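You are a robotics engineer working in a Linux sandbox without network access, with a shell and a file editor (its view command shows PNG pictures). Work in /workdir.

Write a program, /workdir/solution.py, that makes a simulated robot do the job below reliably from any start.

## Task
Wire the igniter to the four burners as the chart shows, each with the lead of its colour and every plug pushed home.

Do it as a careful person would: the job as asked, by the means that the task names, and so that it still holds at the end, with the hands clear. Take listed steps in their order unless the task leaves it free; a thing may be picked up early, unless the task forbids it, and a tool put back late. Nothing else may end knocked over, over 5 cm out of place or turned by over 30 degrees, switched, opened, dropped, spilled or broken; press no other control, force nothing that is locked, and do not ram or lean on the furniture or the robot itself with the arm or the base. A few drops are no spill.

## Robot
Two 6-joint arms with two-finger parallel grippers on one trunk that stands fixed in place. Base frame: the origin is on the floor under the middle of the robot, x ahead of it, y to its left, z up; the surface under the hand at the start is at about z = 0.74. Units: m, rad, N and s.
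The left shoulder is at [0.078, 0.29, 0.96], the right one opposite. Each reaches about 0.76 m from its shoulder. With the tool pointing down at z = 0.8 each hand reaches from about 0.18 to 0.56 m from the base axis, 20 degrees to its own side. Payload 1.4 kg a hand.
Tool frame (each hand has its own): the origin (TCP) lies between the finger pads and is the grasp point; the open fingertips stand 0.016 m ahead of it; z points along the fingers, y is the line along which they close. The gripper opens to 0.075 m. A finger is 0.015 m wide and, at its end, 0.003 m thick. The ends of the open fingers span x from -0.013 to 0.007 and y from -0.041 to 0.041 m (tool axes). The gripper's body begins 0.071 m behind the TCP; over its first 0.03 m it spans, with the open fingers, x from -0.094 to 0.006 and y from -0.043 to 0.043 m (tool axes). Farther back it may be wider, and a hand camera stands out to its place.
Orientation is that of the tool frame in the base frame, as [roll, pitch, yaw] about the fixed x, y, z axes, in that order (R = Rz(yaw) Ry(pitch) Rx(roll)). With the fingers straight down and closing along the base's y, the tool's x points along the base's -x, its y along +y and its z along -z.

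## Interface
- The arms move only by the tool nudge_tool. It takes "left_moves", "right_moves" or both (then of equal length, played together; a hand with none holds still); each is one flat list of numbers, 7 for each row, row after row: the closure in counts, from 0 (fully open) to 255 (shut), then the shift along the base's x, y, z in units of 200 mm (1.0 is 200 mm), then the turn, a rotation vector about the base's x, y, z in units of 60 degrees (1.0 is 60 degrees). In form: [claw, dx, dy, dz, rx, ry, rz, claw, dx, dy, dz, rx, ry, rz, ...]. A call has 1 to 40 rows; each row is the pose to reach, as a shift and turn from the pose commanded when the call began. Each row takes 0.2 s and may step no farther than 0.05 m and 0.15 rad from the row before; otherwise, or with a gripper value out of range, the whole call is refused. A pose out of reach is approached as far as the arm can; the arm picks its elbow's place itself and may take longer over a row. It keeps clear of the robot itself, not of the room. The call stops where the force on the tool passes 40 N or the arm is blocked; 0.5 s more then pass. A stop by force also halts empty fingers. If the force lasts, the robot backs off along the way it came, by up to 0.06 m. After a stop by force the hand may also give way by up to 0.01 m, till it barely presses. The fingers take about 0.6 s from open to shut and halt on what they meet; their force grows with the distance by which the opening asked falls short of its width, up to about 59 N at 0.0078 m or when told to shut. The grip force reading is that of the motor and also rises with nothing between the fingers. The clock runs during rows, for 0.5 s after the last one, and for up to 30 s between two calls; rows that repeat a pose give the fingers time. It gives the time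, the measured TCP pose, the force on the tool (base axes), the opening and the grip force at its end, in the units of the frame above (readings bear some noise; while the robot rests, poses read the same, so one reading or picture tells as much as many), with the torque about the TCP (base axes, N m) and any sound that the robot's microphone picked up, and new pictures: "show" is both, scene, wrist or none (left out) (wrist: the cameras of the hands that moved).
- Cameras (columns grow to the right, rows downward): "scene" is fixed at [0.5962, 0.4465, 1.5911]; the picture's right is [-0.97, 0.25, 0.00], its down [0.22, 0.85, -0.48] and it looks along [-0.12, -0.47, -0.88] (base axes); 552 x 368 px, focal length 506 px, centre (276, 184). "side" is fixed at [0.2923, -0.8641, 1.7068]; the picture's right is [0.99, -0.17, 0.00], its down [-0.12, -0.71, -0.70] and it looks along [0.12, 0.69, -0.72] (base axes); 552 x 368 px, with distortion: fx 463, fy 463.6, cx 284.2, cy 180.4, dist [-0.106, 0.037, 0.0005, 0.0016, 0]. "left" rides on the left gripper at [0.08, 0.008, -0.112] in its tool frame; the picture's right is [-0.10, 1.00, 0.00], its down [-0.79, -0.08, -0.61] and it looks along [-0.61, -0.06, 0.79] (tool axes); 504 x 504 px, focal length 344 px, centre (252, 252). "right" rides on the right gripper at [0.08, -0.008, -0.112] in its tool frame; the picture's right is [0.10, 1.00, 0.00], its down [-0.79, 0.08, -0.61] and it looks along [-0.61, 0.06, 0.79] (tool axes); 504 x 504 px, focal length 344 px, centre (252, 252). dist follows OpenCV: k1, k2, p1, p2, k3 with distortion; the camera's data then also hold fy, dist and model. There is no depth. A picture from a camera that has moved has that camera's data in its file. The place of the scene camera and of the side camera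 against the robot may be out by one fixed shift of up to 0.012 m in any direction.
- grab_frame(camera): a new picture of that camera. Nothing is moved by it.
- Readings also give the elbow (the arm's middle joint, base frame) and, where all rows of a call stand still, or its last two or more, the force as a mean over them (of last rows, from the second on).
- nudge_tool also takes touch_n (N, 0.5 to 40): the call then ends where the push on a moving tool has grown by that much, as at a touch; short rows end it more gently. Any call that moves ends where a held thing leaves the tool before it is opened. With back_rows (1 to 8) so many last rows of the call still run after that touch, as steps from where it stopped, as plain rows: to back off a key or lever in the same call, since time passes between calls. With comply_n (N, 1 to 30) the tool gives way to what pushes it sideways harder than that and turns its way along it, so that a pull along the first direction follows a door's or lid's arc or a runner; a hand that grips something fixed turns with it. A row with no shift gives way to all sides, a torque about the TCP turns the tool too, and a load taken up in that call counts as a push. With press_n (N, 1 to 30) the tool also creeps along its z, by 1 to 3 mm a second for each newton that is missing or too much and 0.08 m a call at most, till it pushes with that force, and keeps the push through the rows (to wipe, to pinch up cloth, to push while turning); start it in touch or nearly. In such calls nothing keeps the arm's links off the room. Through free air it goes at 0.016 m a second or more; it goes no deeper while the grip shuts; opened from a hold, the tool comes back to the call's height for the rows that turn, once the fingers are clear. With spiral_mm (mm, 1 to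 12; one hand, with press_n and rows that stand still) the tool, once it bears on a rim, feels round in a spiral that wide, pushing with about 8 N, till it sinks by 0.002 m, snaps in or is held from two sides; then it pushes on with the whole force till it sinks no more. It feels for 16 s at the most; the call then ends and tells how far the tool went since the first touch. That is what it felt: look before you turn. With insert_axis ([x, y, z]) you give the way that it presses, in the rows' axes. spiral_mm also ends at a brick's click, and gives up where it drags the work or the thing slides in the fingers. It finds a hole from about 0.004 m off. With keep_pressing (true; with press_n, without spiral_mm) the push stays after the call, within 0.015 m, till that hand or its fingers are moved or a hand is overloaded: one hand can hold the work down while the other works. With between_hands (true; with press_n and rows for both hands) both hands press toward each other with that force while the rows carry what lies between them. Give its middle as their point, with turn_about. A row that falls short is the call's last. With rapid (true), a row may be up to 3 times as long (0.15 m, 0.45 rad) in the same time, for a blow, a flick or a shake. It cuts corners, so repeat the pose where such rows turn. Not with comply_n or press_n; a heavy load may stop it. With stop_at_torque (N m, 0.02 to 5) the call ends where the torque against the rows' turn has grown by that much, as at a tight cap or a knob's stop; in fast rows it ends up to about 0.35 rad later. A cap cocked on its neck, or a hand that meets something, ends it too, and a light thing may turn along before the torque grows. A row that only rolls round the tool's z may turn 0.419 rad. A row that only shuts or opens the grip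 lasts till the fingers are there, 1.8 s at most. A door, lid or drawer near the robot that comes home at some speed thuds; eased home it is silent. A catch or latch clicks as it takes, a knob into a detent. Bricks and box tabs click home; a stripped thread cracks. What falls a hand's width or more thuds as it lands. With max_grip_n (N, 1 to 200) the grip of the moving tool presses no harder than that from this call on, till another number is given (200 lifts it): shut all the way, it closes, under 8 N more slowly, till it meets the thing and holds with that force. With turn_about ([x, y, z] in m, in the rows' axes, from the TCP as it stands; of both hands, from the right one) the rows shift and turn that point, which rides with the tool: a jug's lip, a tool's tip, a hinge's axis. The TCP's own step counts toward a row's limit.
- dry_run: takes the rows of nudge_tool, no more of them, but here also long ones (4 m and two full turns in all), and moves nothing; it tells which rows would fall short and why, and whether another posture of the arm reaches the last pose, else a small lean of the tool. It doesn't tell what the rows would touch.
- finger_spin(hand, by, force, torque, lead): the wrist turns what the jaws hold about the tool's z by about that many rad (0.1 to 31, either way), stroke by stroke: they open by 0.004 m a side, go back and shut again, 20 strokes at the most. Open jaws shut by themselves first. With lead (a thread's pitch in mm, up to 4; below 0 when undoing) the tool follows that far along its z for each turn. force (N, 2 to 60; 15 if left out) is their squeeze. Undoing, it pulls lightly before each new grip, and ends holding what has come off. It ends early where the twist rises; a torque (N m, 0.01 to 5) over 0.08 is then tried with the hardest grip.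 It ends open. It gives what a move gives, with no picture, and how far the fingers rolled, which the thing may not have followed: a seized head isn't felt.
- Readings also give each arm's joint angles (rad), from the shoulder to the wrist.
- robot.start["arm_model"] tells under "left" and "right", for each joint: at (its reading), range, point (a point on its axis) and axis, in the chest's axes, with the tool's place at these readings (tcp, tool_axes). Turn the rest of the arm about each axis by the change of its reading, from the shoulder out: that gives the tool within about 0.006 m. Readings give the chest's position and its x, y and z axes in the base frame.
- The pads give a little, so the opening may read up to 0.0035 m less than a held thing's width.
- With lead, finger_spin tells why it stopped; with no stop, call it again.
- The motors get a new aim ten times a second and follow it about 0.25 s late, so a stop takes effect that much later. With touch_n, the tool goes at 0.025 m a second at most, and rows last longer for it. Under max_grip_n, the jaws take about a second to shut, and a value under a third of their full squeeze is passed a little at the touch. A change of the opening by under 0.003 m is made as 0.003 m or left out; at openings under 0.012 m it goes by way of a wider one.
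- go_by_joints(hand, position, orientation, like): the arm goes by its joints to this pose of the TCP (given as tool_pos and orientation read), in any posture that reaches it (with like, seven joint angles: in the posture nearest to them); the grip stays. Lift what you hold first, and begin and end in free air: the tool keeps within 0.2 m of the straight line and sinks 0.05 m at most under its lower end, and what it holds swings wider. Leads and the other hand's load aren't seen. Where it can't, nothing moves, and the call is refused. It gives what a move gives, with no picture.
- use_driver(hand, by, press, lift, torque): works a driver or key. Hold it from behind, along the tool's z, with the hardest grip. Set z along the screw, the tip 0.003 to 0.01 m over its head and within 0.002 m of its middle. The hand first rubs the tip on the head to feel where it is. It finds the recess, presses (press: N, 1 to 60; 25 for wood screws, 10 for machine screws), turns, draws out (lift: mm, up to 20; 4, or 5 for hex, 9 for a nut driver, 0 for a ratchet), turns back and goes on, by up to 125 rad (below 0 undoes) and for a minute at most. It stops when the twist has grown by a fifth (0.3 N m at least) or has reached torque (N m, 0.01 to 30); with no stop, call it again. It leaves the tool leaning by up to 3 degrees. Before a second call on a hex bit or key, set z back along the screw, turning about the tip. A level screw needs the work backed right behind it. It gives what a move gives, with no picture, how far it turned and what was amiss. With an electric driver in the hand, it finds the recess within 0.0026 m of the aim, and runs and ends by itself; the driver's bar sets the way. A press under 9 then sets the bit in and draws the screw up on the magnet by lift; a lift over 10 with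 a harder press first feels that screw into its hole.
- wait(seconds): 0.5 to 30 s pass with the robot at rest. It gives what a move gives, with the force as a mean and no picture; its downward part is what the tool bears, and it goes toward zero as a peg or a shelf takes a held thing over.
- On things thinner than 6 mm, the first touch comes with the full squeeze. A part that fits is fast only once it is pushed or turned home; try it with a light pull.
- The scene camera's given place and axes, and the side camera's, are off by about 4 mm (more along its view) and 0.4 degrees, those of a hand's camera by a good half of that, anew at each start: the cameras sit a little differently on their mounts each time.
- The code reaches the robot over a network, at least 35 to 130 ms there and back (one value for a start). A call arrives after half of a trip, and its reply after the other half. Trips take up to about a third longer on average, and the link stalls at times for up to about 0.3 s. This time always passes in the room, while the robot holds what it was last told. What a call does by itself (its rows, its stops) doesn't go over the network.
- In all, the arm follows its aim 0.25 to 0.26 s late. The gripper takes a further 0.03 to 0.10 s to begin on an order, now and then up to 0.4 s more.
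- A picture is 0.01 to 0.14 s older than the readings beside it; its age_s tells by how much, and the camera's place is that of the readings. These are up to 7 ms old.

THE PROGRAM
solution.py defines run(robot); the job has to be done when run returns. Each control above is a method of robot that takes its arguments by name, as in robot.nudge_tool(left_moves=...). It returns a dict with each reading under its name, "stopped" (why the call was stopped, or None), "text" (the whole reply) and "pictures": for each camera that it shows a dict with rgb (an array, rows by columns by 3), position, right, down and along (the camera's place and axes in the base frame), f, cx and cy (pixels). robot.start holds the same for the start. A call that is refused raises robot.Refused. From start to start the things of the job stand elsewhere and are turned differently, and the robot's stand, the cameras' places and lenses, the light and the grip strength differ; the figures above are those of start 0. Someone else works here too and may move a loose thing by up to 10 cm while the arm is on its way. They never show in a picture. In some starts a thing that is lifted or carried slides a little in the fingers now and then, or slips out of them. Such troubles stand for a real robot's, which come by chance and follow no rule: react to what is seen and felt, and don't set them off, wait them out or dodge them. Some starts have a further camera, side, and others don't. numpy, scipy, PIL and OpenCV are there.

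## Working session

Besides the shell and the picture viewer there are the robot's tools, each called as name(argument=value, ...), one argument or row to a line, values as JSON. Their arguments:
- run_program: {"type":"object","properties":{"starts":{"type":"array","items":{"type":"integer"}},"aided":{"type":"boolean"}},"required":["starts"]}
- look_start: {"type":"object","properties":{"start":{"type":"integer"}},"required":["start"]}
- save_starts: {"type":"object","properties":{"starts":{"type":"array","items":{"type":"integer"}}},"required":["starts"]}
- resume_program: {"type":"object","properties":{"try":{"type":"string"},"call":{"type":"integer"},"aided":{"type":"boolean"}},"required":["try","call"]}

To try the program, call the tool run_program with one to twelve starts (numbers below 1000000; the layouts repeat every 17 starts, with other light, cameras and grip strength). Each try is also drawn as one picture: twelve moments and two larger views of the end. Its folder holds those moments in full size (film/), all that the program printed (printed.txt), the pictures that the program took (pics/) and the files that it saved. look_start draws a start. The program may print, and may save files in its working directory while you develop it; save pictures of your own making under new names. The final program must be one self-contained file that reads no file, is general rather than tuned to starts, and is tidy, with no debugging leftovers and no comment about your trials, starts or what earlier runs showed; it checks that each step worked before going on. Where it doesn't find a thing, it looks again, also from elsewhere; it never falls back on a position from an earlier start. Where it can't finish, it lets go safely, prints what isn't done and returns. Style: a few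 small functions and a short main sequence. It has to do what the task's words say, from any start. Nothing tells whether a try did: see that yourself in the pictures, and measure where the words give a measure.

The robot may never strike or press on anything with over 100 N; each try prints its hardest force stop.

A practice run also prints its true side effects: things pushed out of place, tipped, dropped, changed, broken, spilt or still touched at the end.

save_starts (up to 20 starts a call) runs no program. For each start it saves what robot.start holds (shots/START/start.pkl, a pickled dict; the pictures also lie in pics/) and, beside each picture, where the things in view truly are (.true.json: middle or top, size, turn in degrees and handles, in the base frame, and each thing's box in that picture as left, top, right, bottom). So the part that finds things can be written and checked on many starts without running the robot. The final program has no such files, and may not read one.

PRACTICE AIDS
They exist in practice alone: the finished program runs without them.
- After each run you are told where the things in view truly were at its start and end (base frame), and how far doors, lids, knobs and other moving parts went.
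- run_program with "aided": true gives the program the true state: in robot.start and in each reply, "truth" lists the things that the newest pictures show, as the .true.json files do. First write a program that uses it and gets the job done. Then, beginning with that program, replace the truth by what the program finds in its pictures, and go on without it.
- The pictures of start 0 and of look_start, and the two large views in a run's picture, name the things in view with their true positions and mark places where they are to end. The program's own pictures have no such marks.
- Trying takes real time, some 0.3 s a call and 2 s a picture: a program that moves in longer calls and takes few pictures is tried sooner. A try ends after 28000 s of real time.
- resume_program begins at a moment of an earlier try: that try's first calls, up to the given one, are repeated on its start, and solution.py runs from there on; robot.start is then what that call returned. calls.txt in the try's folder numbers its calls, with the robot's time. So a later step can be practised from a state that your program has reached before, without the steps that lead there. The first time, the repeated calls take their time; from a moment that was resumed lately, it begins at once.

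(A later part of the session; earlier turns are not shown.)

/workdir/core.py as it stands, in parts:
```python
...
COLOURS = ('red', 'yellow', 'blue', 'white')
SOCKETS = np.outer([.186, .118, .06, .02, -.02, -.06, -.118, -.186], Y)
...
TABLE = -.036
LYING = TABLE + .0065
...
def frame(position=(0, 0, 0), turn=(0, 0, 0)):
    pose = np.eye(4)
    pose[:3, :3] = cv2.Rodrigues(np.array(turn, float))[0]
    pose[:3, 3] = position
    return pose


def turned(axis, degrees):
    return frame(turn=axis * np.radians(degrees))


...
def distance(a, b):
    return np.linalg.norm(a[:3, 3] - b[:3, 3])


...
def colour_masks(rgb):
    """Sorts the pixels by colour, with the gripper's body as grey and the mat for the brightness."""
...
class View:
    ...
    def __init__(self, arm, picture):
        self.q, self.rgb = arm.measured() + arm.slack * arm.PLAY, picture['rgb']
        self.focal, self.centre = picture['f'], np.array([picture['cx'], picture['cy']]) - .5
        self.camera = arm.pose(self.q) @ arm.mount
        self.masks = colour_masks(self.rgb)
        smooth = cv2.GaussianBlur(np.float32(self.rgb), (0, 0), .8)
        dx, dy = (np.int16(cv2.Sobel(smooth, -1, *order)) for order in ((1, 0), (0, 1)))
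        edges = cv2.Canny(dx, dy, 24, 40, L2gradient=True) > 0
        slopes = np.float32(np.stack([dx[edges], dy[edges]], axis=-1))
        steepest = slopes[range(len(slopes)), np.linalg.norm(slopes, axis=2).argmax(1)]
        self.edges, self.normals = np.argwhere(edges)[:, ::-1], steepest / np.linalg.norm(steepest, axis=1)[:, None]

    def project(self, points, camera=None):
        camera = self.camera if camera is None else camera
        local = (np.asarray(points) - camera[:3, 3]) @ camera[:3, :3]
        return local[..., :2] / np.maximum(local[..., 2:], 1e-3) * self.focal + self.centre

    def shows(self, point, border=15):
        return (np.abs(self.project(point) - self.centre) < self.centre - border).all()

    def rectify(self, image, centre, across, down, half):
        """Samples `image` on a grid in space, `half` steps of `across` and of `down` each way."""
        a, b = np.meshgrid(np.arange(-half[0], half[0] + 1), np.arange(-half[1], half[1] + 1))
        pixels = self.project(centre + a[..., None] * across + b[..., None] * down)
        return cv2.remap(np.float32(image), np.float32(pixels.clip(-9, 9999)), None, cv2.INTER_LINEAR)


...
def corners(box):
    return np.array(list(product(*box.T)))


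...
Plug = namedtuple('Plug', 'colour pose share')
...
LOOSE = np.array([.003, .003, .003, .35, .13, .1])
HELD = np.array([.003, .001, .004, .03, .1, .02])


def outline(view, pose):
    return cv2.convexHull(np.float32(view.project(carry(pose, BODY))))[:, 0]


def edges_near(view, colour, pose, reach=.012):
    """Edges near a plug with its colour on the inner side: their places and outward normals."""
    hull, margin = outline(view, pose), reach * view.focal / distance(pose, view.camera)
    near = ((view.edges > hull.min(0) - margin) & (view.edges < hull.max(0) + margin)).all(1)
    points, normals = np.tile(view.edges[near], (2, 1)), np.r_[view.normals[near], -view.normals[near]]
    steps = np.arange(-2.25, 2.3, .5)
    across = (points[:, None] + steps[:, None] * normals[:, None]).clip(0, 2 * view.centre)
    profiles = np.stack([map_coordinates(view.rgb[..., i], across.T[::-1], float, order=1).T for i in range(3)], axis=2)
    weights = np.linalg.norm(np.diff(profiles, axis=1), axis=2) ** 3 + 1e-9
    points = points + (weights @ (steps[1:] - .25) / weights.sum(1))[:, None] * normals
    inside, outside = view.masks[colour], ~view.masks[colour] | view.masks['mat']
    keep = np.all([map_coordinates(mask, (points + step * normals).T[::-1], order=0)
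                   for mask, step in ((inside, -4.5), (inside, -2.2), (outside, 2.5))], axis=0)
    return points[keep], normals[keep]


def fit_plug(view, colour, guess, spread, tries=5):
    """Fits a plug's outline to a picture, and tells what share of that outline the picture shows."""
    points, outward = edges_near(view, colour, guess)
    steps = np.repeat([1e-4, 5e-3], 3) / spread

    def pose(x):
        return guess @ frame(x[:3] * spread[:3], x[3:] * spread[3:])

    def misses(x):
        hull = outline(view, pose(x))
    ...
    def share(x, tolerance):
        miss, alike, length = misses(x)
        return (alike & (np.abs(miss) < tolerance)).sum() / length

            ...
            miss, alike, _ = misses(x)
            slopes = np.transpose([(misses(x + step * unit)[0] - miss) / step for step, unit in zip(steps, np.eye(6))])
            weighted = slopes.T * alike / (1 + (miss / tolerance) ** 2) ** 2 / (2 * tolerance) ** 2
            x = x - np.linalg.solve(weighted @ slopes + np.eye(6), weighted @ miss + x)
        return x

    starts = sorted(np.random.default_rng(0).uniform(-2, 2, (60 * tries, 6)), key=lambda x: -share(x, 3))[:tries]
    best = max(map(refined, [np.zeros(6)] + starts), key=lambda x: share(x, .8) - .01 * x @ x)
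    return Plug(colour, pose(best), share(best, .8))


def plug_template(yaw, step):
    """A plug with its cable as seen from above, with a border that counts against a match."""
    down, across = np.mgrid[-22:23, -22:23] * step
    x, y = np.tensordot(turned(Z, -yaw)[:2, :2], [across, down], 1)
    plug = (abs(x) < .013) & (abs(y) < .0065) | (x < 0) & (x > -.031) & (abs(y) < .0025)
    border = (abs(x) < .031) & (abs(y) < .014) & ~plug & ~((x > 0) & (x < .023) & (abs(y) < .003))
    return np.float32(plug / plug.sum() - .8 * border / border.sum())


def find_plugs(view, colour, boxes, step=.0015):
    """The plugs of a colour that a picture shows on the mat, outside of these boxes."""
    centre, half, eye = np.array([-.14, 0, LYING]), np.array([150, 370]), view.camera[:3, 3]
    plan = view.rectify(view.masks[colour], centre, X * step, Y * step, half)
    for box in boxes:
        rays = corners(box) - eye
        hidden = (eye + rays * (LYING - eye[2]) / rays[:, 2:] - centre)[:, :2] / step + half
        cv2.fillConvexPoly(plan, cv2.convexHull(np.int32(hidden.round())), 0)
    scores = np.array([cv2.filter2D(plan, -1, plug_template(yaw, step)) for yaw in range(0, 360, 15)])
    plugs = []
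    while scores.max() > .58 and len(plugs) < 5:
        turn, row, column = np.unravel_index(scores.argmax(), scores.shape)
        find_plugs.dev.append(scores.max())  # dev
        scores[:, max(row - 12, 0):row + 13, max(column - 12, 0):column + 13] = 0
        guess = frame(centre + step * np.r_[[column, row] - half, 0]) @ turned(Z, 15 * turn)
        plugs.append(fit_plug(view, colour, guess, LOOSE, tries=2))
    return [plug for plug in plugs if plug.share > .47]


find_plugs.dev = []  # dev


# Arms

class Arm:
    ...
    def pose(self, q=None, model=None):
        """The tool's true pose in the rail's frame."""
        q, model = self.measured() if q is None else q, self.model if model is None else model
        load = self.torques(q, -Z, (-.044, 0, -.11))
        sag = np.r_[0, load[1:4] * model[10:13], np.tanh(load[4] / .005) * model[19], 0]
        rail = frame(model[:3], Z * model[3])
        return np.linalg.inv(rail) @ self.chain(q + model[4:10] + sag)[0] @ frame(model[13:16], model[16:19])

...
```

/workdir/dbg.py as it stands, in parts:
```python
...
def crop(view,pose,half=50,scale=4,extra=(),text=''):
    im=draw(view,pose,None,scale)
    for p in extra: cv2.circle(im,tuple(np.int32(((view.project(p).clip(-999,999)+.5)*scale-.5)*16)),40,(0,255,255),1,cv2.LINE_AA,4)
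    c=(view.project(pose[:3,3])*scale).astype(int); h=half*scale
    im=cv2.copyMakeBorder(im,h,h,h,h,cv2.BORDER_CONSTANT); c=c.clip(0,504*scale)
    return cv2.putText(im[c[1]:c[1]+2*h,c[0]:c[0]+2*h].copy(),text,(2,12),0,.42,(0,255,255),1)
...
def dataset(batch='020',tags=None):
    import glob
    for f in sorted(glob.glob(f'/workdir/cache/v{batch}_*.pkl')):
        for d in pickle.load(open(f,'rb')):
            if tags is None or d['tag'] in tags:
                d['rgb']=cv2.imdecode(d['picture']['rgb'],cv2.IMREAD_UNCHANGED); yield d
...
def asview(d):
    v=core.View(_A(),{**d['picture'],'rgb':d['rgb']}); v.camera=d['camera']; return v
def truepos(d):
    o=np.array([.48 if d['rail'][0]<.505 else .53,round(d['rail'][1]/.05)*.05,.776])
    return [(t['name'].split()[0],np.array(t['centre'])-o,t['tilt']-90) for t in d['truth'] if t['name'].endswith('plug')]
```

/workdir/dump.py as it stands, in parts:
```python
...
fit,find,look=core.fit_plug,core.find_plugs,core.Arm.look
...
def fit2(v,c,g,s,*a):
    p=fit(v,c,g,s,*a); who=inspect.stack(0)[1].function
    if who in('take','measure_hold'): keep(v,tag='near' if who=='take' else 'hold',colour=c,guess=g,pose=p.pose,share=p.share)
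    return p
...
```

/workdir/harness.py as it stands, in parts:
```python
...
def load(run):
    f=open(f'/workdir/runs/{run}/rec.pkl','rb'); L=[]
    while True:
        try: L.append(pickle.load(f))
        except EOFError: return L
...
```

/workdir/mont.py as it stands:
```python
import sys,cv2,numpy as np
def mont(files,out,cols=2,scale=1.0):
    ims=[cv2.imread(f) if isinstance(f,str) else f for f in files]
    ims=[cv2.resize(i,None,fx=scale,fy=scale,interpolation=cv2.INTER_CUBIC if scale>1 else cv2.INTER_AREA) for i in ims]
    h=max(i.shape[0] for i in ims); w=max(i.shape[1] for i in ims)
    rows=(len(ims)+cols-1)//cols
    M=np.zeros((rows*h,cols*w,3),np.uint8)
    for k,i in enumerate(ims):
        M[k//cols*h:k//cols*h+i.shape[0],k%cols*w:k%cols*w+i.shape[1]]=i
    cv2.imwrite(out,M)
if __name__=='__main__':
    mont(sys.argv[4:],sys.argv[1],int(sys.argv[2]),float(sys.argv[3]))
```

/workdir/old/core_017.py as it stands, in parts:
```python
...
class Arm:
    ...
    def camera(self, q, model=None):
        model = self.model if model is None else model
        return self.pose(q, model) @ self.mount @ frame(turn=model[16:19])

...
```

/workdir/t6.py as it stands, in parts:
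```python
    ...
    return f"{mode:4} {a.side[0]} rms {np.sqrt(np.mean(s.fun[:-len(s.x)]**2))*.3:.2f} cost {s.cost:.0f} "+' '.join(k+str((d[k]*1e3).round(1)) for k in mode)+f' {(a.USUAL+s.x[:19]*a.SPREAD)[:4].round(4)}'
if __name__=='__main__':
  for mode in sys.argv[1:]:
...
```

```bash
cd /workdir && export OMP_NUM_THREADS=1 && cat > t16.py <<'E'
# per accepted job: snap?, hold, final truth x
import sys,harness,numpy as np,re,glob,collections
S=np.array([.186, .118, .06, .02, -.02, -.06, -.118, -.186]); C=collections.Counter()
for run in sorted(glob.glob('runs/'+sys.argv[1]+'*')):
    L=harness.load(run[5:]); txt=open(run+'/log.txt').read()
    m=re.findall(r'^\[ ?([\d.]+) +(-?[\d.]+)',txt,re.M)[0]; rx=.48 if float(m[0])<.505 else .53; ry=round(float(m[1])/.05)*.05
    fin={}
    for n,l in enumerate(L):
        if not l[2].get('pictures'): continue
        for t in l[2].get('truth') or []:
            if t['name'].endswith('plug') and abs(t['centre'][2]-.776)<.002 and t['centre'][0]>rx-.02:
                k=np.abs(S+ry-t['centre'][1]).argmin(); fin.setdefault(k,[]).append(round((t['centre'][0]-rx)*1e3+13))
    for job in txt.split('JOB ')[1:]:
        head=job.split('\n')[0]
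        if 'SETBACK' in job or head.endswith('None'): continue
        k=int(head.split()[-1]); snap='heard: snap' in job; x=fin.get(k,[None])[-1]; C[snap,x]+=1
        holds=re.findall(r'hold \d+ (\S+ \S+ \S+)',job); hards=re.findall(r'(?:hard \d+|pull) (\S+)',job)
        if not snap or (x is not None and x<-1) or len(hards)>2: print(run[5:],head[:10],k,snap,sorted(set(fin.get(k,[]))),holds[-1],' '.join(hards))
print(C)
E
python t16.py 02[02]
```

```text
020_start34 right red  1 True [0] (-1.2,0.3,1.3|y-1 p1 r-0) -4.4 -26.1 -4.1 -24.3 4.6 1.1
020_start34 left blue  0 True [0] (-1.6,-0.2,-0.1|y0 p0 r0) -1.1 -28.7 -6.4 -28.0 2.3 0.7
020_start35 left blue  4 True [0] (-1.6,-0.0,-1.3|y1 p-0 r0) -6.4 -24.5 -6.0 -24.5 2.0 -1.0
020_start36 left white 5 True [0] (-2.5,0.2,-0.5|y1 p0 r0) -9.6 -26.8 -9.4 -26.5 -1.8 -3.4
020_start36 left blue  4 True [0] (-1.3,-0.0,0.4|y0 p1 r0) -8.4 -27.1 -6.9 -27.1 -0.0 -1.6
020_start36 left yello 7 True [0] (-1.8,0.2,-1.5|y1 p0 r1) -7.5 -26.3 -7.1 -25.0 1.1 -2.0
020_start37 right whit 5 True [0] (0.3,0.3,-0.3|y-0 p-2 r0) -4.6 -25.5 -5.0 -26.6 4.4 2.3
020_start37 right yell 3 True [0] (-1.6,0.4,-0.4|y-0 p1 r-0) -4.3 -24.9 -4.6 -25.4 3.4 1.4
020_start38 right whit 5 True [0] (1.4,0.3,0.7|y0 p-1 r0) -5.7 -26.9 -6.3 -25.6 2.4 0.5
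020_start38 right red  1 True [0] (0.1,0.4,0.6|y-0 p1 r-0) -4.4 -24.4 -6.1 -24.6 3.1 1.0
020_start41 right whit 5 True [0] (-2.5,0.1,0.1|y-1 p1 r-0) -6.9 -30.1 -7.2 -29.2 2.2 0.3
020_start42 right yell 7 True [0] (-1.4,0.2,0.2|y-1 p1 r-0) -0.2 -34.5 -5.0 -33.9 3.4 1.6
020_start42 right blue 0 True [-1] (-2.3,0.2,0.7|y-1 p1 r-0) -6.4 -25.2 -6.3 -24.0 0.3 -1.9
020_start43 left red ( 2 True [0] (-1.7,-0.1,-2.9|y0 p0 r0) -7.4 -25.4 -7.3 -26.7 2.2 -0.6
020_start43 right whit 5 True [0] (0.4,0.4,0.3|y-0 p0 r0) -6.3 -25.8 -5.8 -26.0 -0.6 -5.3 2.9 0.3
022_start49 right whit 6 True [-1] (1.0,0.3,2.1|y0 p2 r0) -2.6 -28.2 1.7 0.1
022_start49 right blue 0 True [-2] (-4.0,0.5,1.1|y0 p0 r-0) 3.7 1.1
022_start50 right yell 7 True [-1, 0] (-0.8,0.4,0.6|y-0 p0 r-1) -2.2 -5.0 1.9 0.6
022_start51 left red ( 2 True [0] (-1.9,0.1,-5.5|y0 p8 r-1) -5.8 -7.9 -1.3 -3.4
022_start51 left red ( 1 True [-1] (-1.4,-0.3,0.1|y1 p-0 r1) 1.1 -23.7 3.2 2.0
022_start51 left blue  0 False [-3] (-1.7,-0.3,1.1|y1 p0 r1) 2.5 0.6
022_start52 left red ( 2 True [-1] (-2.6,-0.1,1.1|y1 p8 r0) 1.3 -1.4 1.0 -1.5 1.6 -1.3 2.5 -0.2
022_start52 right whit 6 True [-1] (2.5,-0.2,-0.2|y-0 p-0 r0) -10.6 -24.4 -3.0 -4.4
022_start53 left white 6 True [-1] (0.5,-0.4,0.6|y-0 p0 r0) -1.3 -19.6 3.0 0.4
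022_start55 right yell 3 True [0] (-1.1,0.5,1.3|y-0 p1 r-0) -0.9 -23.8 -0.3 -23.4 3.3 1.1
022_start56 right whit 5 True [0] (1.1,0.0,1.4|y0 p0 r0) -2.2 -8.3 2.0 -0.2
022_start56 right whit 6 False [-2] (-1.5,0.2,-1.5|y-0 p-2 r-1) 1.6 0.3
022_start57 right blue 0 False [-3] (-4.8,0.6,0.2|y-1 p3 r-1) -2.2 -23.8 3.0 -0.6
022_start57 right yell 3 True [-2] (-4.3,0.4,-0.5|y-1 p3 r-1) 2.6 0.9
022_start57 left white 5 True [0] (0.7,0.1,1.6|y0 p0 r0) -8.8 -23.7 -8.6 -23.9 -1.2 -4.3
Counter({(True, 0): 87, (True, -1): 46, (True, -2): 2, (False, -3): 2, (False, -2): 1})
```

```bash
cd /workdir && cat dump.py t12.py t13.py; ls -la cache | head -70; free -m
```

```text
"""python dump.py batch starts...: replays runs and keeps the close views"""
import sys,importlib.util,harness,builtins,pickle,numpy as np,cv2,inspect
cv2.setNumThreads(1)
spec=importlib.util.spec_from_file_location('core',f'old/core_{sys.argv[1]}.py'); core=importlib.util.module_from_spec(spec); sys.modules['core']=core; spec.loader.exec_module(core)
import dbg
harness.OUT[0]=open('/dev/null','w'); builtins.show=lambda *a:None
fit,find,look=core.fit_plug,core.find_plugs,core.Arm.look
def lk(a):
    v=look(a); v.n=REC.n; v.side=a.side; v.rail=a.model[:4].copy(); v.width=a.width(); return v
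core.Arm.look=lk
def keep(v,**k): D.append(dict(n=v.n,side=v.side,camera=v.camera,rail=v.rail,width=v.width,**k))
def fit2(v,c,g,s,*a):
    p=fit(v,c,g,s,*a); who=inspect.stack(0)[1].function
    if who in('take','measure_hold'): keep(v,tag='near' if who=='take' else 'hold',colour=c,guess=g,pose=p.pose,share=p.share)
    return p
def find2(v,c,b):
    fr=inspect.stack(0)[1]
    if not b: keep(v,tag='above',colour=c,guess=fr.frame.f_locals['plug'].pose)
    elif not any(d['n']==v.n for d in D): keep(v,tag='survey',boxes=b)
    return find(v,c,b)
find2.dev=[]; core.fit_plug,core.find_plugs=fit2,find2
for s in sys.argv[2:]:
    D=[]; run=f'{sys.argv[1]}_start{s}'; R=harness.replay(run,core.run)
    for d in D: r=R.past[d['n']][2]; d['picture']=r['pictures'][d['side']]; d['truth']=r.get('truth'); d['start']=int(s)
    pickle.dump(D,open(f'cache/v{run}.pkl','wb')); print(s,len(D),R.n,flush=True)
from dbg import *
from core import *
import sys,time
tag=sys.argv[1]; S=eval(sys.argv[2]); rows=[]; ims=[]; t0=time.time()
for i,d in enumerate(dataset(sys.argv[3] if len(sys.argv)>3 else '020',[tag])):
    if tag=='hold' and i%3 and d['share']>.35: continue
    v=asview(d); p=fit_plug(v,d['colour'],d['guess'],S)
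    T=[t for t in truepos(d) if t[0]==d['colour']]
    if not T: continue
    t=min(T,key=lambda t:np.linalg.norm(t[1]-p.pose[:3,3])); e=(p.pose[:3,3]-t[1])*1e3@p.pose[:3,:3]
    pitch=np.degrees(np.arcsin(p.pose[2,0])); roll=np.degrees(np.arcsin(p.pose[2,1]))
    o=np.linalg.inv(d['guess'])@p.pose
    if tag=='hold' and (abs(o[2,3])>.003 or abs(o[2,0])>.08): print(d['start'],d['n'],d['colour'],desc(o),round(pitch-t[2]),end='; ')
    rows.append([p.share,*e,pitch-t[2],roll,COLOURS.index(d['colour'])])
    im=crop(v,p.pose,45,2,text=f"{d['start']}.{d['n']} {p.share:.2f} r{roll:.0f}"); cv2.putText(im,' '.join(f'{x:.0f}' for x in e)+f' p{pitch:.0f}/{t[2]}',(2,175),0,.42,(0,255,255))
    ims.append((p.share-abs(pitch-t[2])*.03-abs(roll)*.005,im))
rows=np.array(rows); print(len(rows),time.time()-t0); print(np.percentile(rows,[0,5,50,95,100],axis=0).round(2)); print([np.percentile(rows[rows[:,-1]==c,0],[0,10,50]).round(2) for c in range(4)])
mont([x[1] for x in sorted(ims,key=lambda x:x[0])[:32]],'v/a.png',8)
from dbg import *
from core import *
import core,sys,time,collections
tag=sys.argv[1]; ims=[]; t0=time.time(); good=[]; bad=[]; seen=collections.defaultdict(lambda:[set(),set(),[]]); k=0
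for i,d in enumerate(dataset(sys.argv[2],[tag])):
    k=i//2
    if tag=='survey' and k%3: continue
    v=asview(d); T=truepos(d); key=(d['start'],k if tag=='survey' else i)
    T=[t for t in T if t[1][2]<-.015 and (tag=='survey' or (t[0]==d['colour'] and np.linalg.norm(t[1]-d['guess'][:3,3])<.03))]
    for t in T: seen[key][0].add((t[0],*t[1].round(2))); seen[key][2].append((v,t))
    for c in (COLOURS if tag=='survey' else [d['colour']]):
        for p in find_plugs(v,c,d.get('boxes',[])):
            if tag=='above' and distance(p.pose,d['guess'])>.03: continue
            t=min([t for t in T if t[0]==c] or [(c,np.ones(3),0)],key=lambda t:np.linalg.norm(t[1]-p.pose[:3,3])); e=np.linalg.norm(t[1]-p.pose[:3,3])
            if e<.016: good.append([p.share,e*1e3,(p.pose[2,3]-t[1][2])*1e3,np.degrees(np.arcsin(p.pose[2,0]))-t[2]]); seen[key][1].add((t[0],*t[1].round(2)))
            else: bad.append(p.share)
            if e>=.016 or p.share<.45 or (tag=='above' and abs(p.pose[2,1])>.25): ims.append(crop(v,p.pose,40,2,text=f"{d['start']}.{d['n']} {p.share:.2f} {'ok' if e<.016 else 'BAD'} r{np.degrees(np.arcsin(p.pose[2,1])):.0f}"))
miss=0
for key,(a,b,vs) in seen.items():
    for m in a-b:
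        if any(m[0]==x[0] and np.abs(np.subtract(m[1:],x[1:])).max()<.011 for x in b): continue
        miss+=1; v,t=min([x for x in vs if (x[1][0],*x[1][1].round(2))==m],key=lambda x:np.linalg.norm(x[0].camera[:3,3]-x[1][1])); ims.insert(0,crop(v,frame(t[1])@np.diag([.1,.1,.1,1]),40,2,text=f'{key[0]} MISS {m[0]}'))
print(len(good),'miss',miss,'bad',np.round(sorted(bad),2),time.time()-t0); print(np.percentile(good,[0,5,50,95,100],axis=0).round(2))
mont(ims[:50],f'v/{tag}.png',10)
total 607572
drwxr-xr-x  2 agent agent     4096 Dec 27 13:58 .
drwxr-xr-x 10 agent agent     4096 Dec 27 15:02 ..
-rw-r--r--  1 agent agent 13422328 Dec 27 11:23 0.pkl
-rw-r--r--  1 agent agent 11897346 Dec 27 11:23 1.pkl
-rw-r--r--  1 agent agent 11897340 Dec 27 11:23 10.pkl
-rw-r--r--  1 agent agent 12659841 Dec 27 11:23 11.pkl
-rw-r--r--  1 agent agent 12659883 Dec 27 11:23 12.pkl
-rw-r--r--  1 agent agent 11897150 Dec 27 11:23 13.pkl
-rw-r--r--  1 agent agent 12659841 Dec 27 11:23 14.pkl
-rw-r--r--  1 agent agent 11897272 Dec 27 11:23 15.pkl
-rw-r--r--  1 agent agent 11897352 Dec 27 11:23 16.pkl
-rw-r--r--  1 agent agent 11897311 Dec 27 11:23 2.pkl
-rw-r--r--  1 agent agent 12659802 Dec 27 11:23 3.pkl
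-rw-r--r--  1 agent agent 12659571 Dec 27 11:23 4.pkl
-rw-r--r--  1 agent agent 12659870 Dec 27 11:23 5.pkl
-rw-r--r--  1 agent agent 12659885 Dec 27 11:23 6.pkl
-rw-r--r--  1 agent agent 11897344 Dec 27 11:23 7.pkl
-rw-r--r--  1 agent agent 12659842 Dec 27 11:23 8.pkl
-rw-r--r--  1 agent agent 11897344 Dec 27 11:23 9.pkl
-rw-r--r--  1 agent agent    20364 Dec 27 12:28 D.pkl
-rw-r--r--  1 agent agent 50343222 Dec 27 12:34 close.pkl
-rw-r--r--  1 agent agent      825 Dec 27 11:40 m0.pkl
-rw-r--r--  1 agent agent      825 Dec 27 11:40 m1.pkl
-rw-r--r--  1 agent agent      825 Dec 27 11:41 m10.pkl
-rw-r--r--  1 agent agent      825 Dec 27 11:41 m11.pkl
-rw-r--r--  1 agent agent      825 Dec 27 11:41 m12.pkl
-rw-r--r--  1 agent agent      825 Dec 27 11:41 m13.pkl
-rw-r--r--  1 agent agent      825 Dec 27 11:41 m14.pkl
-rw-r--r--  1 agent agent      825 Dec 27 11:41 m15.pkl
-rw-r--r--  1 agent agent      825 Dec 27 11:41 m16.pkl
-rw-r--r--  1 agent agent      825 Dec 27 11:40 m2.pkl
-rw-r--r--  1 agent agent      825 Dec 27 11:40 m3.pkl
-rw-r--r--  1 agent agent      825 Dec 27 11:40 m4.pkl
-rw-r--r--  1 agent agent      825 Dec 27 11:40 m5.pkl
-rw-r--r--  1 agent agent      825 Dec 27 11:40 m6.pkl
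-rw-r--r--  1 agent agent      825 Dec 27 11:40 m7.pkl
-rw-r--r--  1 agent agent      825 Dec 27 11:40 m8.pkl
-rw-r--r--  1 agent agent      825 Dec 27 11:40 m9.pkl
-rw-r--r--  1 agent agent 32059281 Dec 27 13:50 v020_start34.pkl
-rw-r--r--  1 agent agent 30001440 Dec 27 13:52 v020_start35.pkl
-rw-r--r--  1 agent agent 34879878 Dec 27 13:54 v020_start36.pkl
-rw-r--r--  1 agent agent 33586370 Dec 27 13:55 v020_start37.pkl
-rw-r--r--  1 agent agent 38506951 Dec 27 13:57 v020_start38.pkl
-rw-r--r--  1 agent agent 29204100 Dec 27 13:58 v020_start39.pkl
-rw-r--r--  1 agent agent 25057252 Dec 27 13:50 v020_start40.pkl
-rw-r--r--  1 agent agent 19766868 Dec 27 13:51 v020_start41.pkl
-rw-r--r--  1 agent agent 28523811 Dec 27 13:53 v020_start42.pkl
-rw-r--r--  1 agent agent 36865922 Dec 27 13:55 v020_start43.pkl
-rw-r--r--  1 agent agent 25172688 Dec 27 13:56 v020_start44.pkl
-rw-r--r--  1 agent agent 28172130 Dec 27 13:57 v020_start45.pkl
               total        used        free      shared  buff/cache   available
Mem:            3984         340        3068          13         804        3643
Swap:              0           0           0
```

```bash
cd /workdir && export OMP_NUM_THREADS=1 && python - <<'E'
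s=open('dump.py').read()
s=s.replace("def fit2(v,c,g,s,*a):\n    p=fit(v,c,g,s,*a)","def fit2(v,c,g,s,*a,**k):\n    p=fit(v,c,g,s,*a,**k)")
s=s.replace("guess=fr.frame.f_locals['plug'].pose)","guess=fr.frame.f_locals['job'].plug.pose,job=fr.frame.f_locals['job'][2:])")
open('dump.py','w').write(s)
E
(python dump.py 022 46 47 48 49 50 51 > d1.txt 2>&1 &) ; (python dump.py 022 52 53 54 55 56 57 > d2.txt 2>&1 &) ; sleep 575; tail -3 d1.txt d2.txt
```

```text
tail: option used in invalid context -- 3
```

```bash
cd /workdir && sleep 60; tail -n 3 d1.txt; tail -n 3 d2.txt; ls cache | grep v022; pgrep -f dump.py
```

```text
white plug: stopped in row 5 (right hand): the force on the tool passed its limit at 40 N (the readings are from after the stop); the commanded pose is now the measured one
48 52 281
49 50 274
52 77 413
53 54 297
54 48 267
v022_start46.pkl
v022_start47.pkl
v022_start48.pkl
v022_start49.pkl
v022_start52.pkl
v022_start53.pkl
v022_start54.pkl
5732
5734
```

```bash
cd /workdir && export OMP_NUM_THREADS=1 && cat > t17.py <<'E'
# plan views of the surveys of runs
from dbg import *
from core import *
import sys,re
def planimg(views,step=.002):
    ims=[]
    for v in views:
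        im=v.rectify(v.rgb[...,::-1],np.array([-.11,0,TABLE+.004]),-Y*step,-X*step,(int(.36/step),int(.13/step))); ims.append(im)
    h=ims[0].shape[1]//2
    return np.uint8(np.concatenate([ims[0][:,:h],ims[1][:,h:]],1))
if __name__=='__main__':
    out=[]
    for s in sys.argv[2:]:
        D=[d for d in pickle.load(open(f'cache/v{sys.argv[1]}_start{s}.pkl','rb')) if d['tag']=='survey']
        for d in D: d['rgb']=cv2.imdecode(d['picture']['rgb'],cv2.IMREAD_UNCHANGED)
        row=[]
        for a,b in zip(D[::2],D[1::2]):
            row.append(cv2.putText(planimg([asview(a),asview(b)]),f"{s} {b['n']}",(2,12),0,.42,(0,0,255),1))
        out+=(row+[row[-1]*0]*8)[:8]
    mont(out,'v/a.png',4)
E
sleep 100; python t17.py 022 46 47 48 49 53
```

```text
(no output)
```

View /workdir/v/a.png

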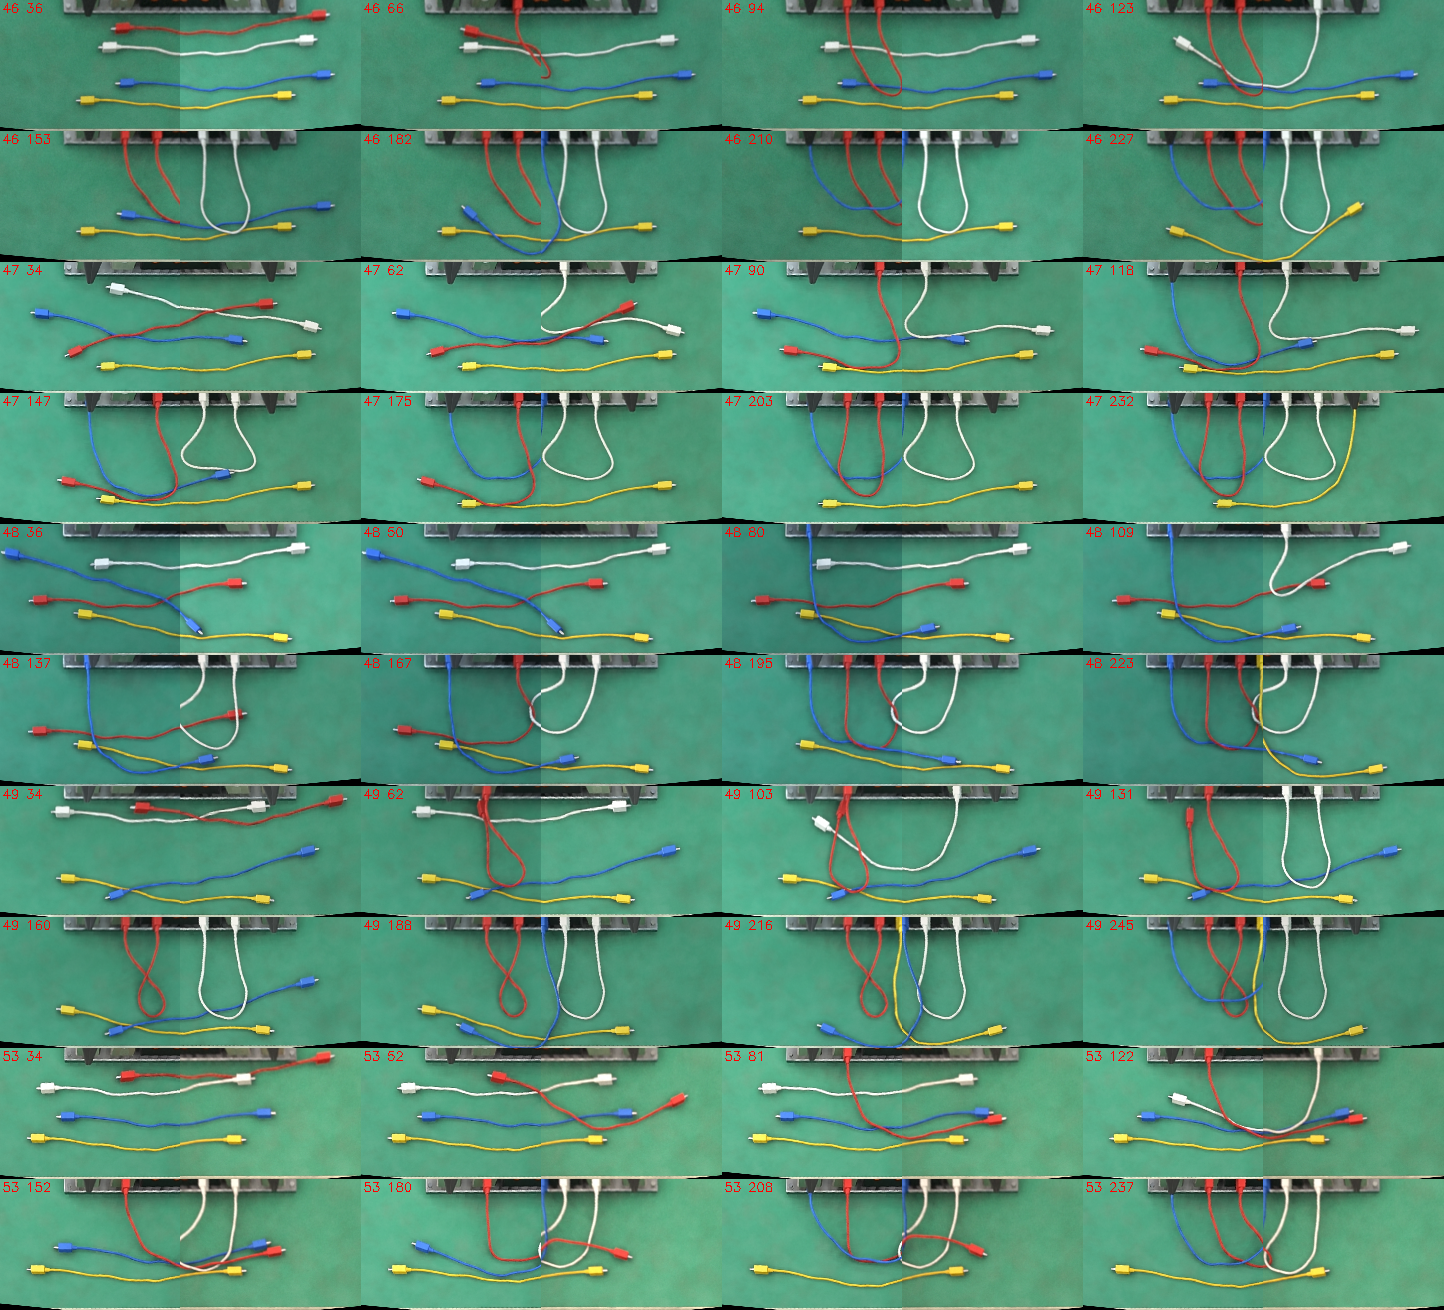

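```bash
cd /workdir && export OMP_NUM_THREADS=1 && cat > t18.py <<'E'
# jobs with the surveys before and after: cable predictor check
from dbg import *
from core import *
from t17 import planimg
import sys,re
def parse(run):
    txt=open(f'runs/{run}/log.txt').read(); out=[]
    for blk in re.split(r'^survey ',txt,flags=re.M)[1:]:
        n=int(blk.split()[0]); P=[(c,np.array([int(x),int(y)])/1e3,int(h)) for c,x,y,h in re.findall(r'(\w)\((-?\d+),(-?\d+),(-?\d+)\)',blk.split('\n')[0])]
        m=re.search(r'JOB \w+ (\w)\w+ \((\S+?),(\S+?),.*\) (\w+)\n',blk)
        out.append((n,P,m and (m[1],np.array([float(m[2]),float(m[3])])/1e3,m[4]),'SETBACK' in blk))
    return out
T=np.linspace(0,1,24)[:,None]
BERN=np.hstack([(1-T)**3,3*T*(1-T)**2,3*T*T*(1-T),T**3])
def curve(a,b,L=.393,ratio=1):
    """a, b: poses"""
    for k in np.arange(.04,.3,.005):
        c=BERN@[a[:2,3],a[:2,3]-a[:2,0]*k*ratio,b[:2,3]-b[:2,0]*k,b[:2,3]]
        l=np.linalg.norm(np.diff(c,axis=0),axis=1).sum()
        if l>L: break
    return c
if __name__=='__main__':
    out=[]
    for s in sys.argv[2:]:
        D={d['n']:d for d in pickle.load(open(f'cache/v{sys.argv[1]}_start{s}.pkl','rb')) if d['tag']=='survey'}
        for d in D.values(): d['rgb']=cv2.imdecode(d['picture']['rgb'],cv2.IMREAD_UNCHANGED)
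        J=parse(f'{sys.argv[1]}_start{s}'); done={}; row=[]
        for (n,P,job,bad),nxt in zip(J,J[1:]):
            if bad or not job or job[2]=='None': continue
            a=frame(SOCKETS[int(job[2])]-X*.013)
            mate=[p for p in P if p[0]==job[0] and np.linalg.norm(p[1]-job[1])>.005]
            b=done.get(job[0]) if job[0] in done else (frame([*mate[0][1],0])@turned(Z,mate[0][2]) if mate else None); done[job[0]]=a
            ns=sorted(k for k in D if k<nxt[0])[-2:]; im=planimg([asview(D[k]) for k in ns])
            if b is not None:
                for ratio,col in((1,(255,0,255)),(3,(0,0,0))):
                    c=curve(a,b,.385,ratio); px=np.c_[180-c[:,1]/.002,65-(c[:,0]+.11)/.002]; cv2.polylines(im,[np.int32(px*16)],False,col,1,cv2.LINE_AA,4)
            row.append(im)
        out+=(row+[row[-1]*0]*8)[:8]
    mont(out,'v/a.png',4)
E
python t18.py 022 47 48 50 52 55
```

```text
(no output)
```

View /workdir/v/a.png

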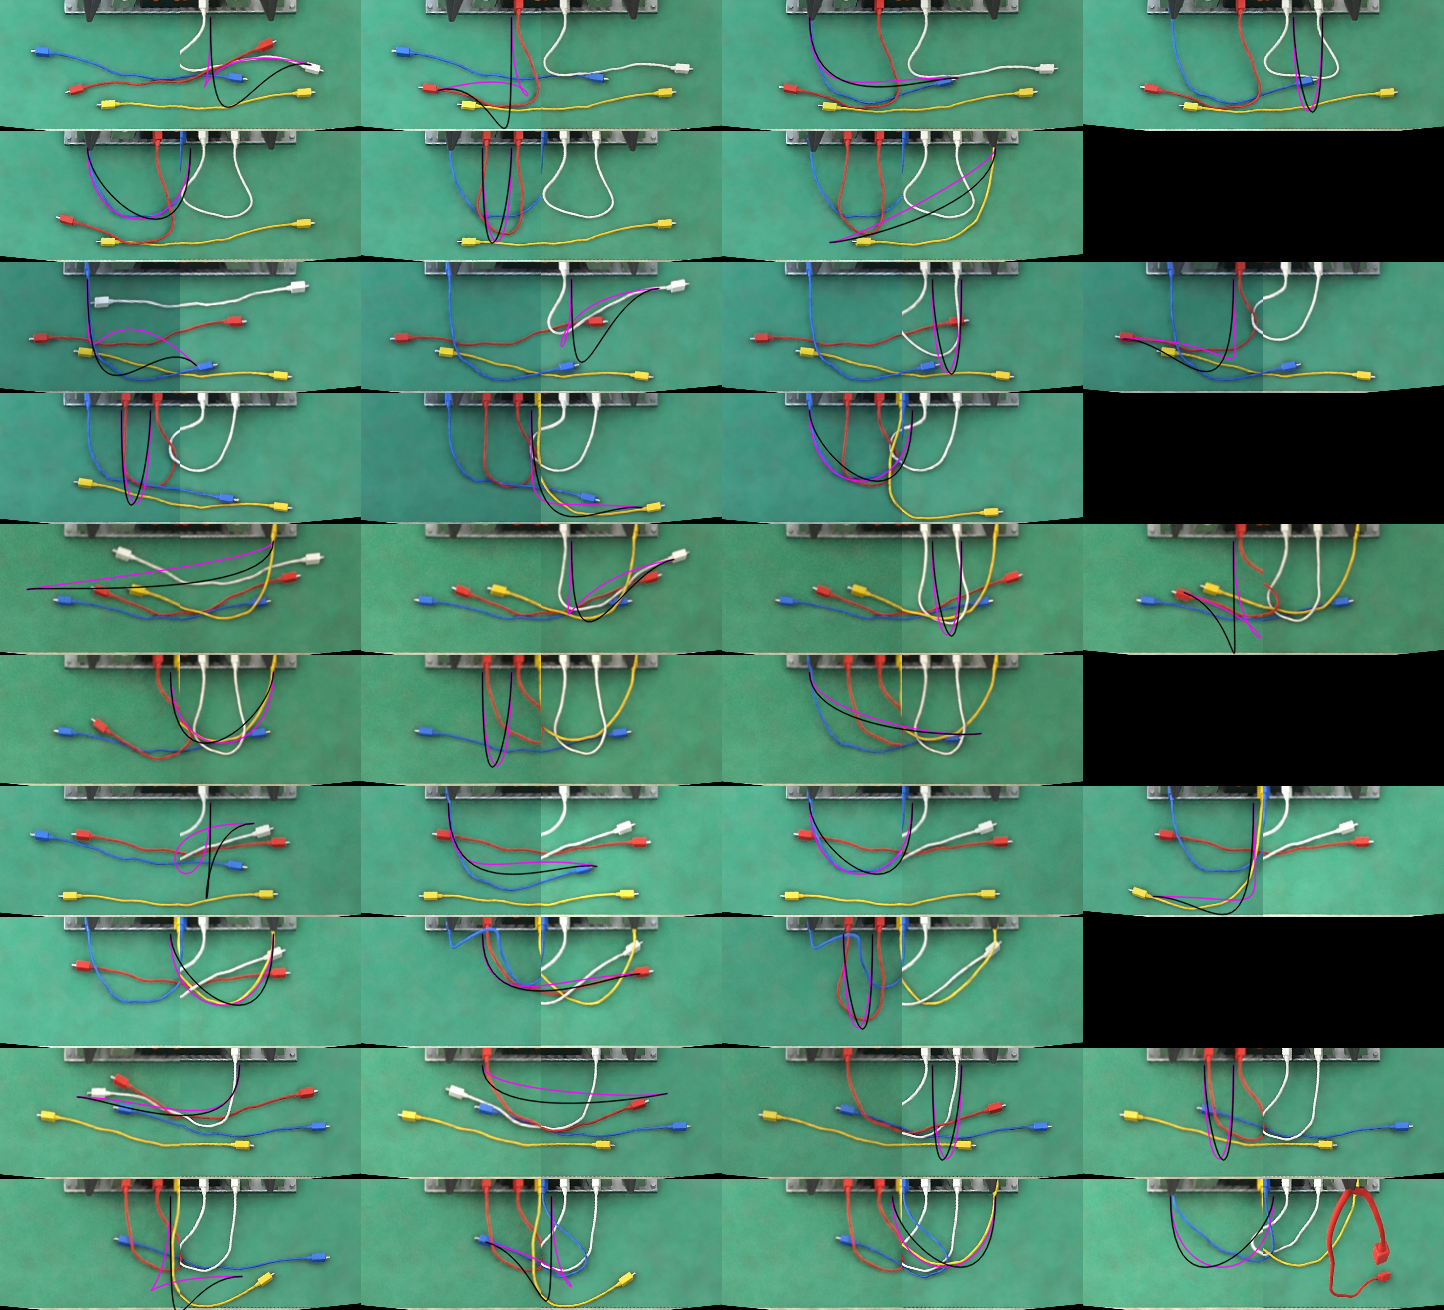

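```bash
cd /workdir && export OMP_NUM_THREADS=1 && ls cache | grep -c v022; cat > t19.py <<'E'
# survey detection on all views of a batch; saves per-candidate records
from dbg import *
from core import *
import core,sys,time,collections
tag=sys.argv[1]; sel=eval(sys.argv[3]) if len(sys.argv)>3 else None; ims=[]; t0=time.time(); good=[]; bad=[]; seen=collections.defaultdict(lambda:[set(),set(),[]]); k=0
for i,d in enumerate(dataset(sys.argv[2],[tag])):
    k=i//2
    if sel and d['start'] not in sel: continue
    if d['start']==55 and d['n']>290: continue
    v=asview(d); T=truepos(d); key=(d['start'],k if tag=='survey' else i)
    T=[t for t in T if t[1][2]<-.015 and (tag=='survey' or (t[0]==d['colour'] and np.linalg.norm(t[1]-d['guess'][:3,3])<.03))]
    for t in T: seen[key][0].add((t[0],*t[1].round(2))); seen[key][2].append((v,t))
    for c in (COLOURS if tag=='survey' else [d['colour']]):
        for p in find_plugs(v,c,d.get('boxes',[])):
            if tag=='above' and distance(p.pose,d['guess'])>.03: continue
            t=min([t for t in T if t[0]==c] or [(c,np.ones(3),0)],key=lambda t:np.linalg.norm(t[1]-p.pose[:3,3])); e=np.linalg.norm(t[1]-p.pose[:3,3])
            if e<.018: good.append([p.share,e*1e3,(p.pose[2,3]-t[1][2])*1e3,np.degrees(np.arcsin(p.pose[2,0]))-t[2]]); seen[key][1].add((t[0],*t[1].round(2)))
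            else: bad.append(p.share)
            if e>=.018 or p.share<.5: ims.append((e<.018,-p.share,crop(v,p.pose,40 if tag=='survey' else 60,2 if tag=='survey' else 1,text=f"{d['start']}.{d['n']} {p.share:.2f} {'ok' if e<.018 else 'BAD'} {c[0]}")))
    if tag=='survey' and i%2: 
        a,b,vs=seen[key]; seen[key][2]=[x for x in vs if (x[1][0],*x[1][1].round(2)) not in b]
miss=0; ims=[x[2] for x in sorted(ims,key=lambda x:x[:2])]
for key,(a,b,vs) in seen.items():
    for m in a-b:
        if any(m[0]==x[0] and np.abs(np.subtract(m[1:],x[1:])).max()<.011 for x in b): continue
        miss+=1; v,t=min([x for x in vs if (x[1][0],*x[1][1].round(2))==m],key=lambda x:np.linalg.norm(x[0].camera[:3,3]-x[1][1])); ims.insert(0,crop(v,frame(t[1])@np.diag([.1,.1,.1,1]),40 if tag=='survey' else 60,2 if tag=='survey' else 1,text=f'{key[0]} MISS {m[0]}'))
print(len(good),'miss',miss,'bad',np.round(sorted(bad),2),time.time()-t0); print(np.percentile(good,[0,5,50,95,100],axis=0).round(2))
mont(ims[:50],f'v/{tag}.png',10)
E
cat > /tmp/p.py <<'E'
s=open('part1.py').read()
s=s.replace('''        self.masks = colour_masks(self.rgb)
''','''        self.masks = colour_masks(self.rgb)
''')
s=s.replace('''    def shows(self, point''','''    def sample(self, image, points):
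        return map_coordinates(image, self.project(points).T[::-1], float, order=0).T

    def foreign(self, colour):
        """The mask of the other leads."""
        return np.any([self.masks[other] for other in COLOURS if other != colour], axis=0) & ~self.masks[colour]

    def shows(self, point''')
open('part1.py','w').write(s)
E
python /tmp/p.py; cat part1.py part2.py part3.py > core.py; python t19.py survey 022 "(47,48,50,52,55)"
```

```text
11
233 miss 15 bad [0.5  0.51 0.58 0.6 ] 452.4694273471832
[[ 0.47  0.32 -2.98 -5.47]
 [ 0.59  0.76 -1.29 -4.08]
 [ 0.8   1.67  0.7   0.08]
 [ 0.91  3.68  1.77  3.81]
 [ 1.1  17.5   2.75  5.58]]
```

View /workdir/v/survey.png

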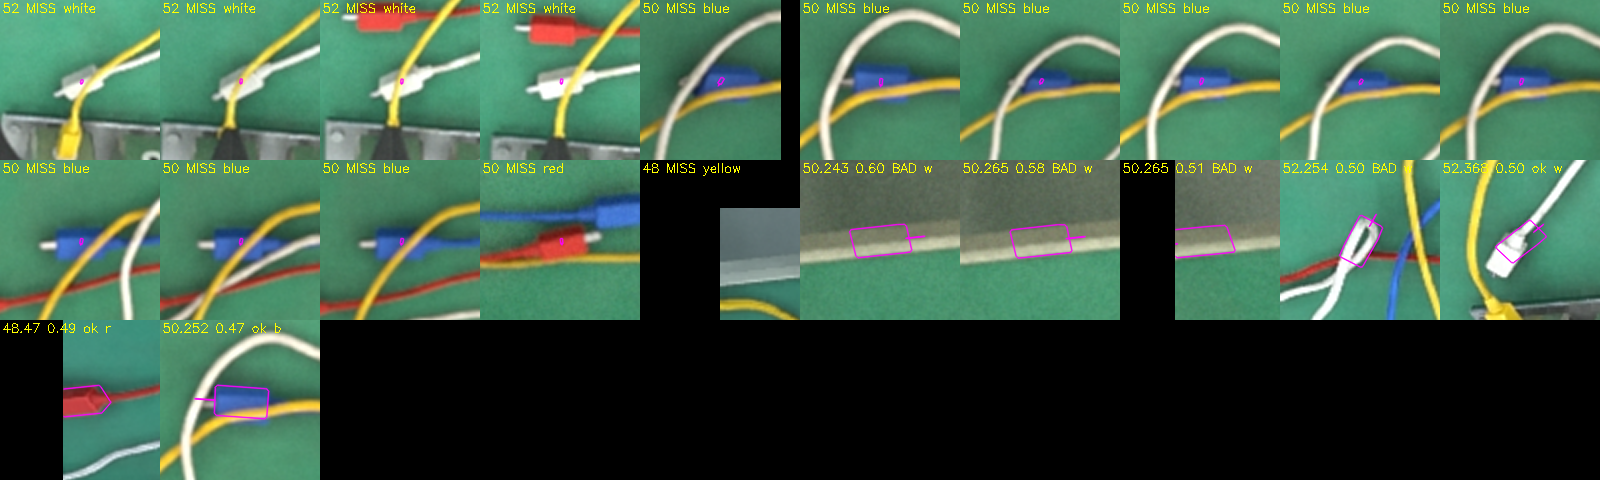

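```bash
cd /workdir && export OMP_NUM_THREADS=1 && pgrep -f dump.py; ls cache | grep v022 | tr '\n' ' '; tail -n 2 d1.txt d2.txt | cut -c1-200; cat > /tmp/p.py <<'E'
s=open('part1.py').read()
s=s.replace('''    inside, outside = view.masks[colour], ~view.masks[colour] | view.masks['mat']
''','''    inside, outside = view.masks[colour], ~view.masks[colour] & ~view.foreign(colour) | view.masks['mat']
''')
s=s.replace('''    """Fits a plug's outline to a picture, and tells what share of that outline the picture shows."""''','''    """Fits a plug's outline to a picture, and tells what share of it shows where no other lead hides it."""''')
s=s.replace('''    return Plug(colour, pose(best), share(best, .8))
''','''    rim = cv2.polylines(np.zeros(view.rgb.shape[:2], np.uint8), [np.int32(outline(view, pose(best)).round())], True, 1, 5)
    hidden = np.minimum(2 * (rim & view.foreign(colour)).sum() / (rim.sum() + 1), MOST_HIDDEN)
    return Plug(colour, pose(best), share(best, .8) / (1 - hidden))
''')
s=s.replace('''HELD = np.array([.003, .001, .004, .03, .1, .02])
''','''HELD = np.array([.003, .001, .004, .03, .1, .02])
MOST_HIDDEN = .4
''')
a=s.index('def plug_template'); b=s.index('find_plugs.dev = []')
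s=s[:a]+'''def plug_template(yaw, step):
    """A plug with its cable as seen from above, and a border round it."""
    down, across = np.mgrid[-22:23, -22:23] * step
    x, y = np.tensordot(turned(Z, -yaw)[:2, :2], [across, down], 1)
    plug = (abs(x) < .013) & (abs(y) < .0065) | (x < 0) & (x > -.031) & (abs(y) < .0025)
    border = (abs(x) < .031) & (abs(y) < .014) & ~plug & ~((x > 0) & (x < .023) & (abs(y) < .003))
    return np.float32(plug / plug.sum()), np.float32(border / border.sum())


def find_plugs(view, colour, boxes, step=.002):
    """The plugs of a colour that a picture shows on the mat, outside of these boxes."""
    centre, half, eye = np.array([-.14, 0, LYING]), np.array([110, 280]), view.camera[:3, 3]
    own, foreign, mat = (view.rectify(mask, centre, X * step, Y * step, half)
                         for mask in (view.masks[colour], view.foreign(colour), view.masks['mat']))
    own *= np.maximum.accumulate(mat, axis=1)
    for box in boxes:
        rays = corners(box) - eye
        shadow = (eye + rays * (LYING - eye[2]) / rays[:, 2:] - centre)[:, :2] / step + half
        cv2.fillConvexPoly(own, cv2.convexHull(np.int32(shadow.round())), 0)
    scores = np.array([cv2.filter2D(own, -1, plug - .8 * border) / (1 - cv2.filter2D(foreign, -1, plug).clip(0, MOST_HIDDEN))
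                       for plug, border in (plug_template(yaw, step) for yaw in range(0, 360, 15))])
    plugs = []
    while scores.max() > .55 and len(plugs) < 5:
        turn, row, column = np.unravel_index(scores.argmax(), scores.shape)
        find_plugs.dev.append(scores.max())  # dev
        scores[:, max(row - 10, 0):row + 11, max(column - 10, 0):column + 11] = 0
        guess = frame(centre + step * np.r_[[column, row] - half, 0]) @ turned(Z, 15 * turn)
        plugs.append(fit_plug(view, colour, guess, LOOSE, tries=2))
    return [plug for plug in plugs if plug.share > LIM]


LIM = .35
'''+s[b:]
s=s.replace("np.mgrid[-22:23, -22:23] * step","np.mgrid[-17:18, -17:18] * step")
open('part1.py','w').write(s)
E
python /tmp/p.py; cat part1.py part2.py part3.py > core.py; python t19.py survey 022 "(50,52)"
```

```text
v022_start46.pkl v022_start47.pkl v022_start48.pkl v022_start49.pkl v022_start50.pkl v022_start51.pkl v022_start52.pkl v022_start53.pkl v022_start54.pkl v022_start55.pkl v022_start56.pkl v022_start57.pkl ==> d1.txt <==
50 57 281
51 50 284

==> d2.txt <==
white plug: the plug is no longer there
57 60 322
110 miss 3 bad [0.35 0.36 0.36 0.37 0.37 0.37 0.37 0.38 0.38 0.38 0.39 0.39 0.39 0.39 0.39 0.4  0.4  0.41 0.42 0.42 0.42 0.42 0.42 0.43 0.43 0.44 0.44 0.44 0.45 0.45 0.45 0.47 0.48 0.48 0.48 0.49 0.53 0.53 0.53 0.53 0.54 0.54 0.54
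 0.54 0.55 0.56 0.56 0.57 0.58 0.58 0.58 0.58 0.58 0.62 0.62 0.63] 221.11988973617554
[[ 0.38  0.59 -2.65 -5.15]
 [ 0.53  0.89 -1.8  -4.5 ]
 [ 0.81  1.64  0.88  0.44]
 [ 0.94  3.45  2.21  3.21]
 [ 1.08  5.84  2.97  4.31]]
```

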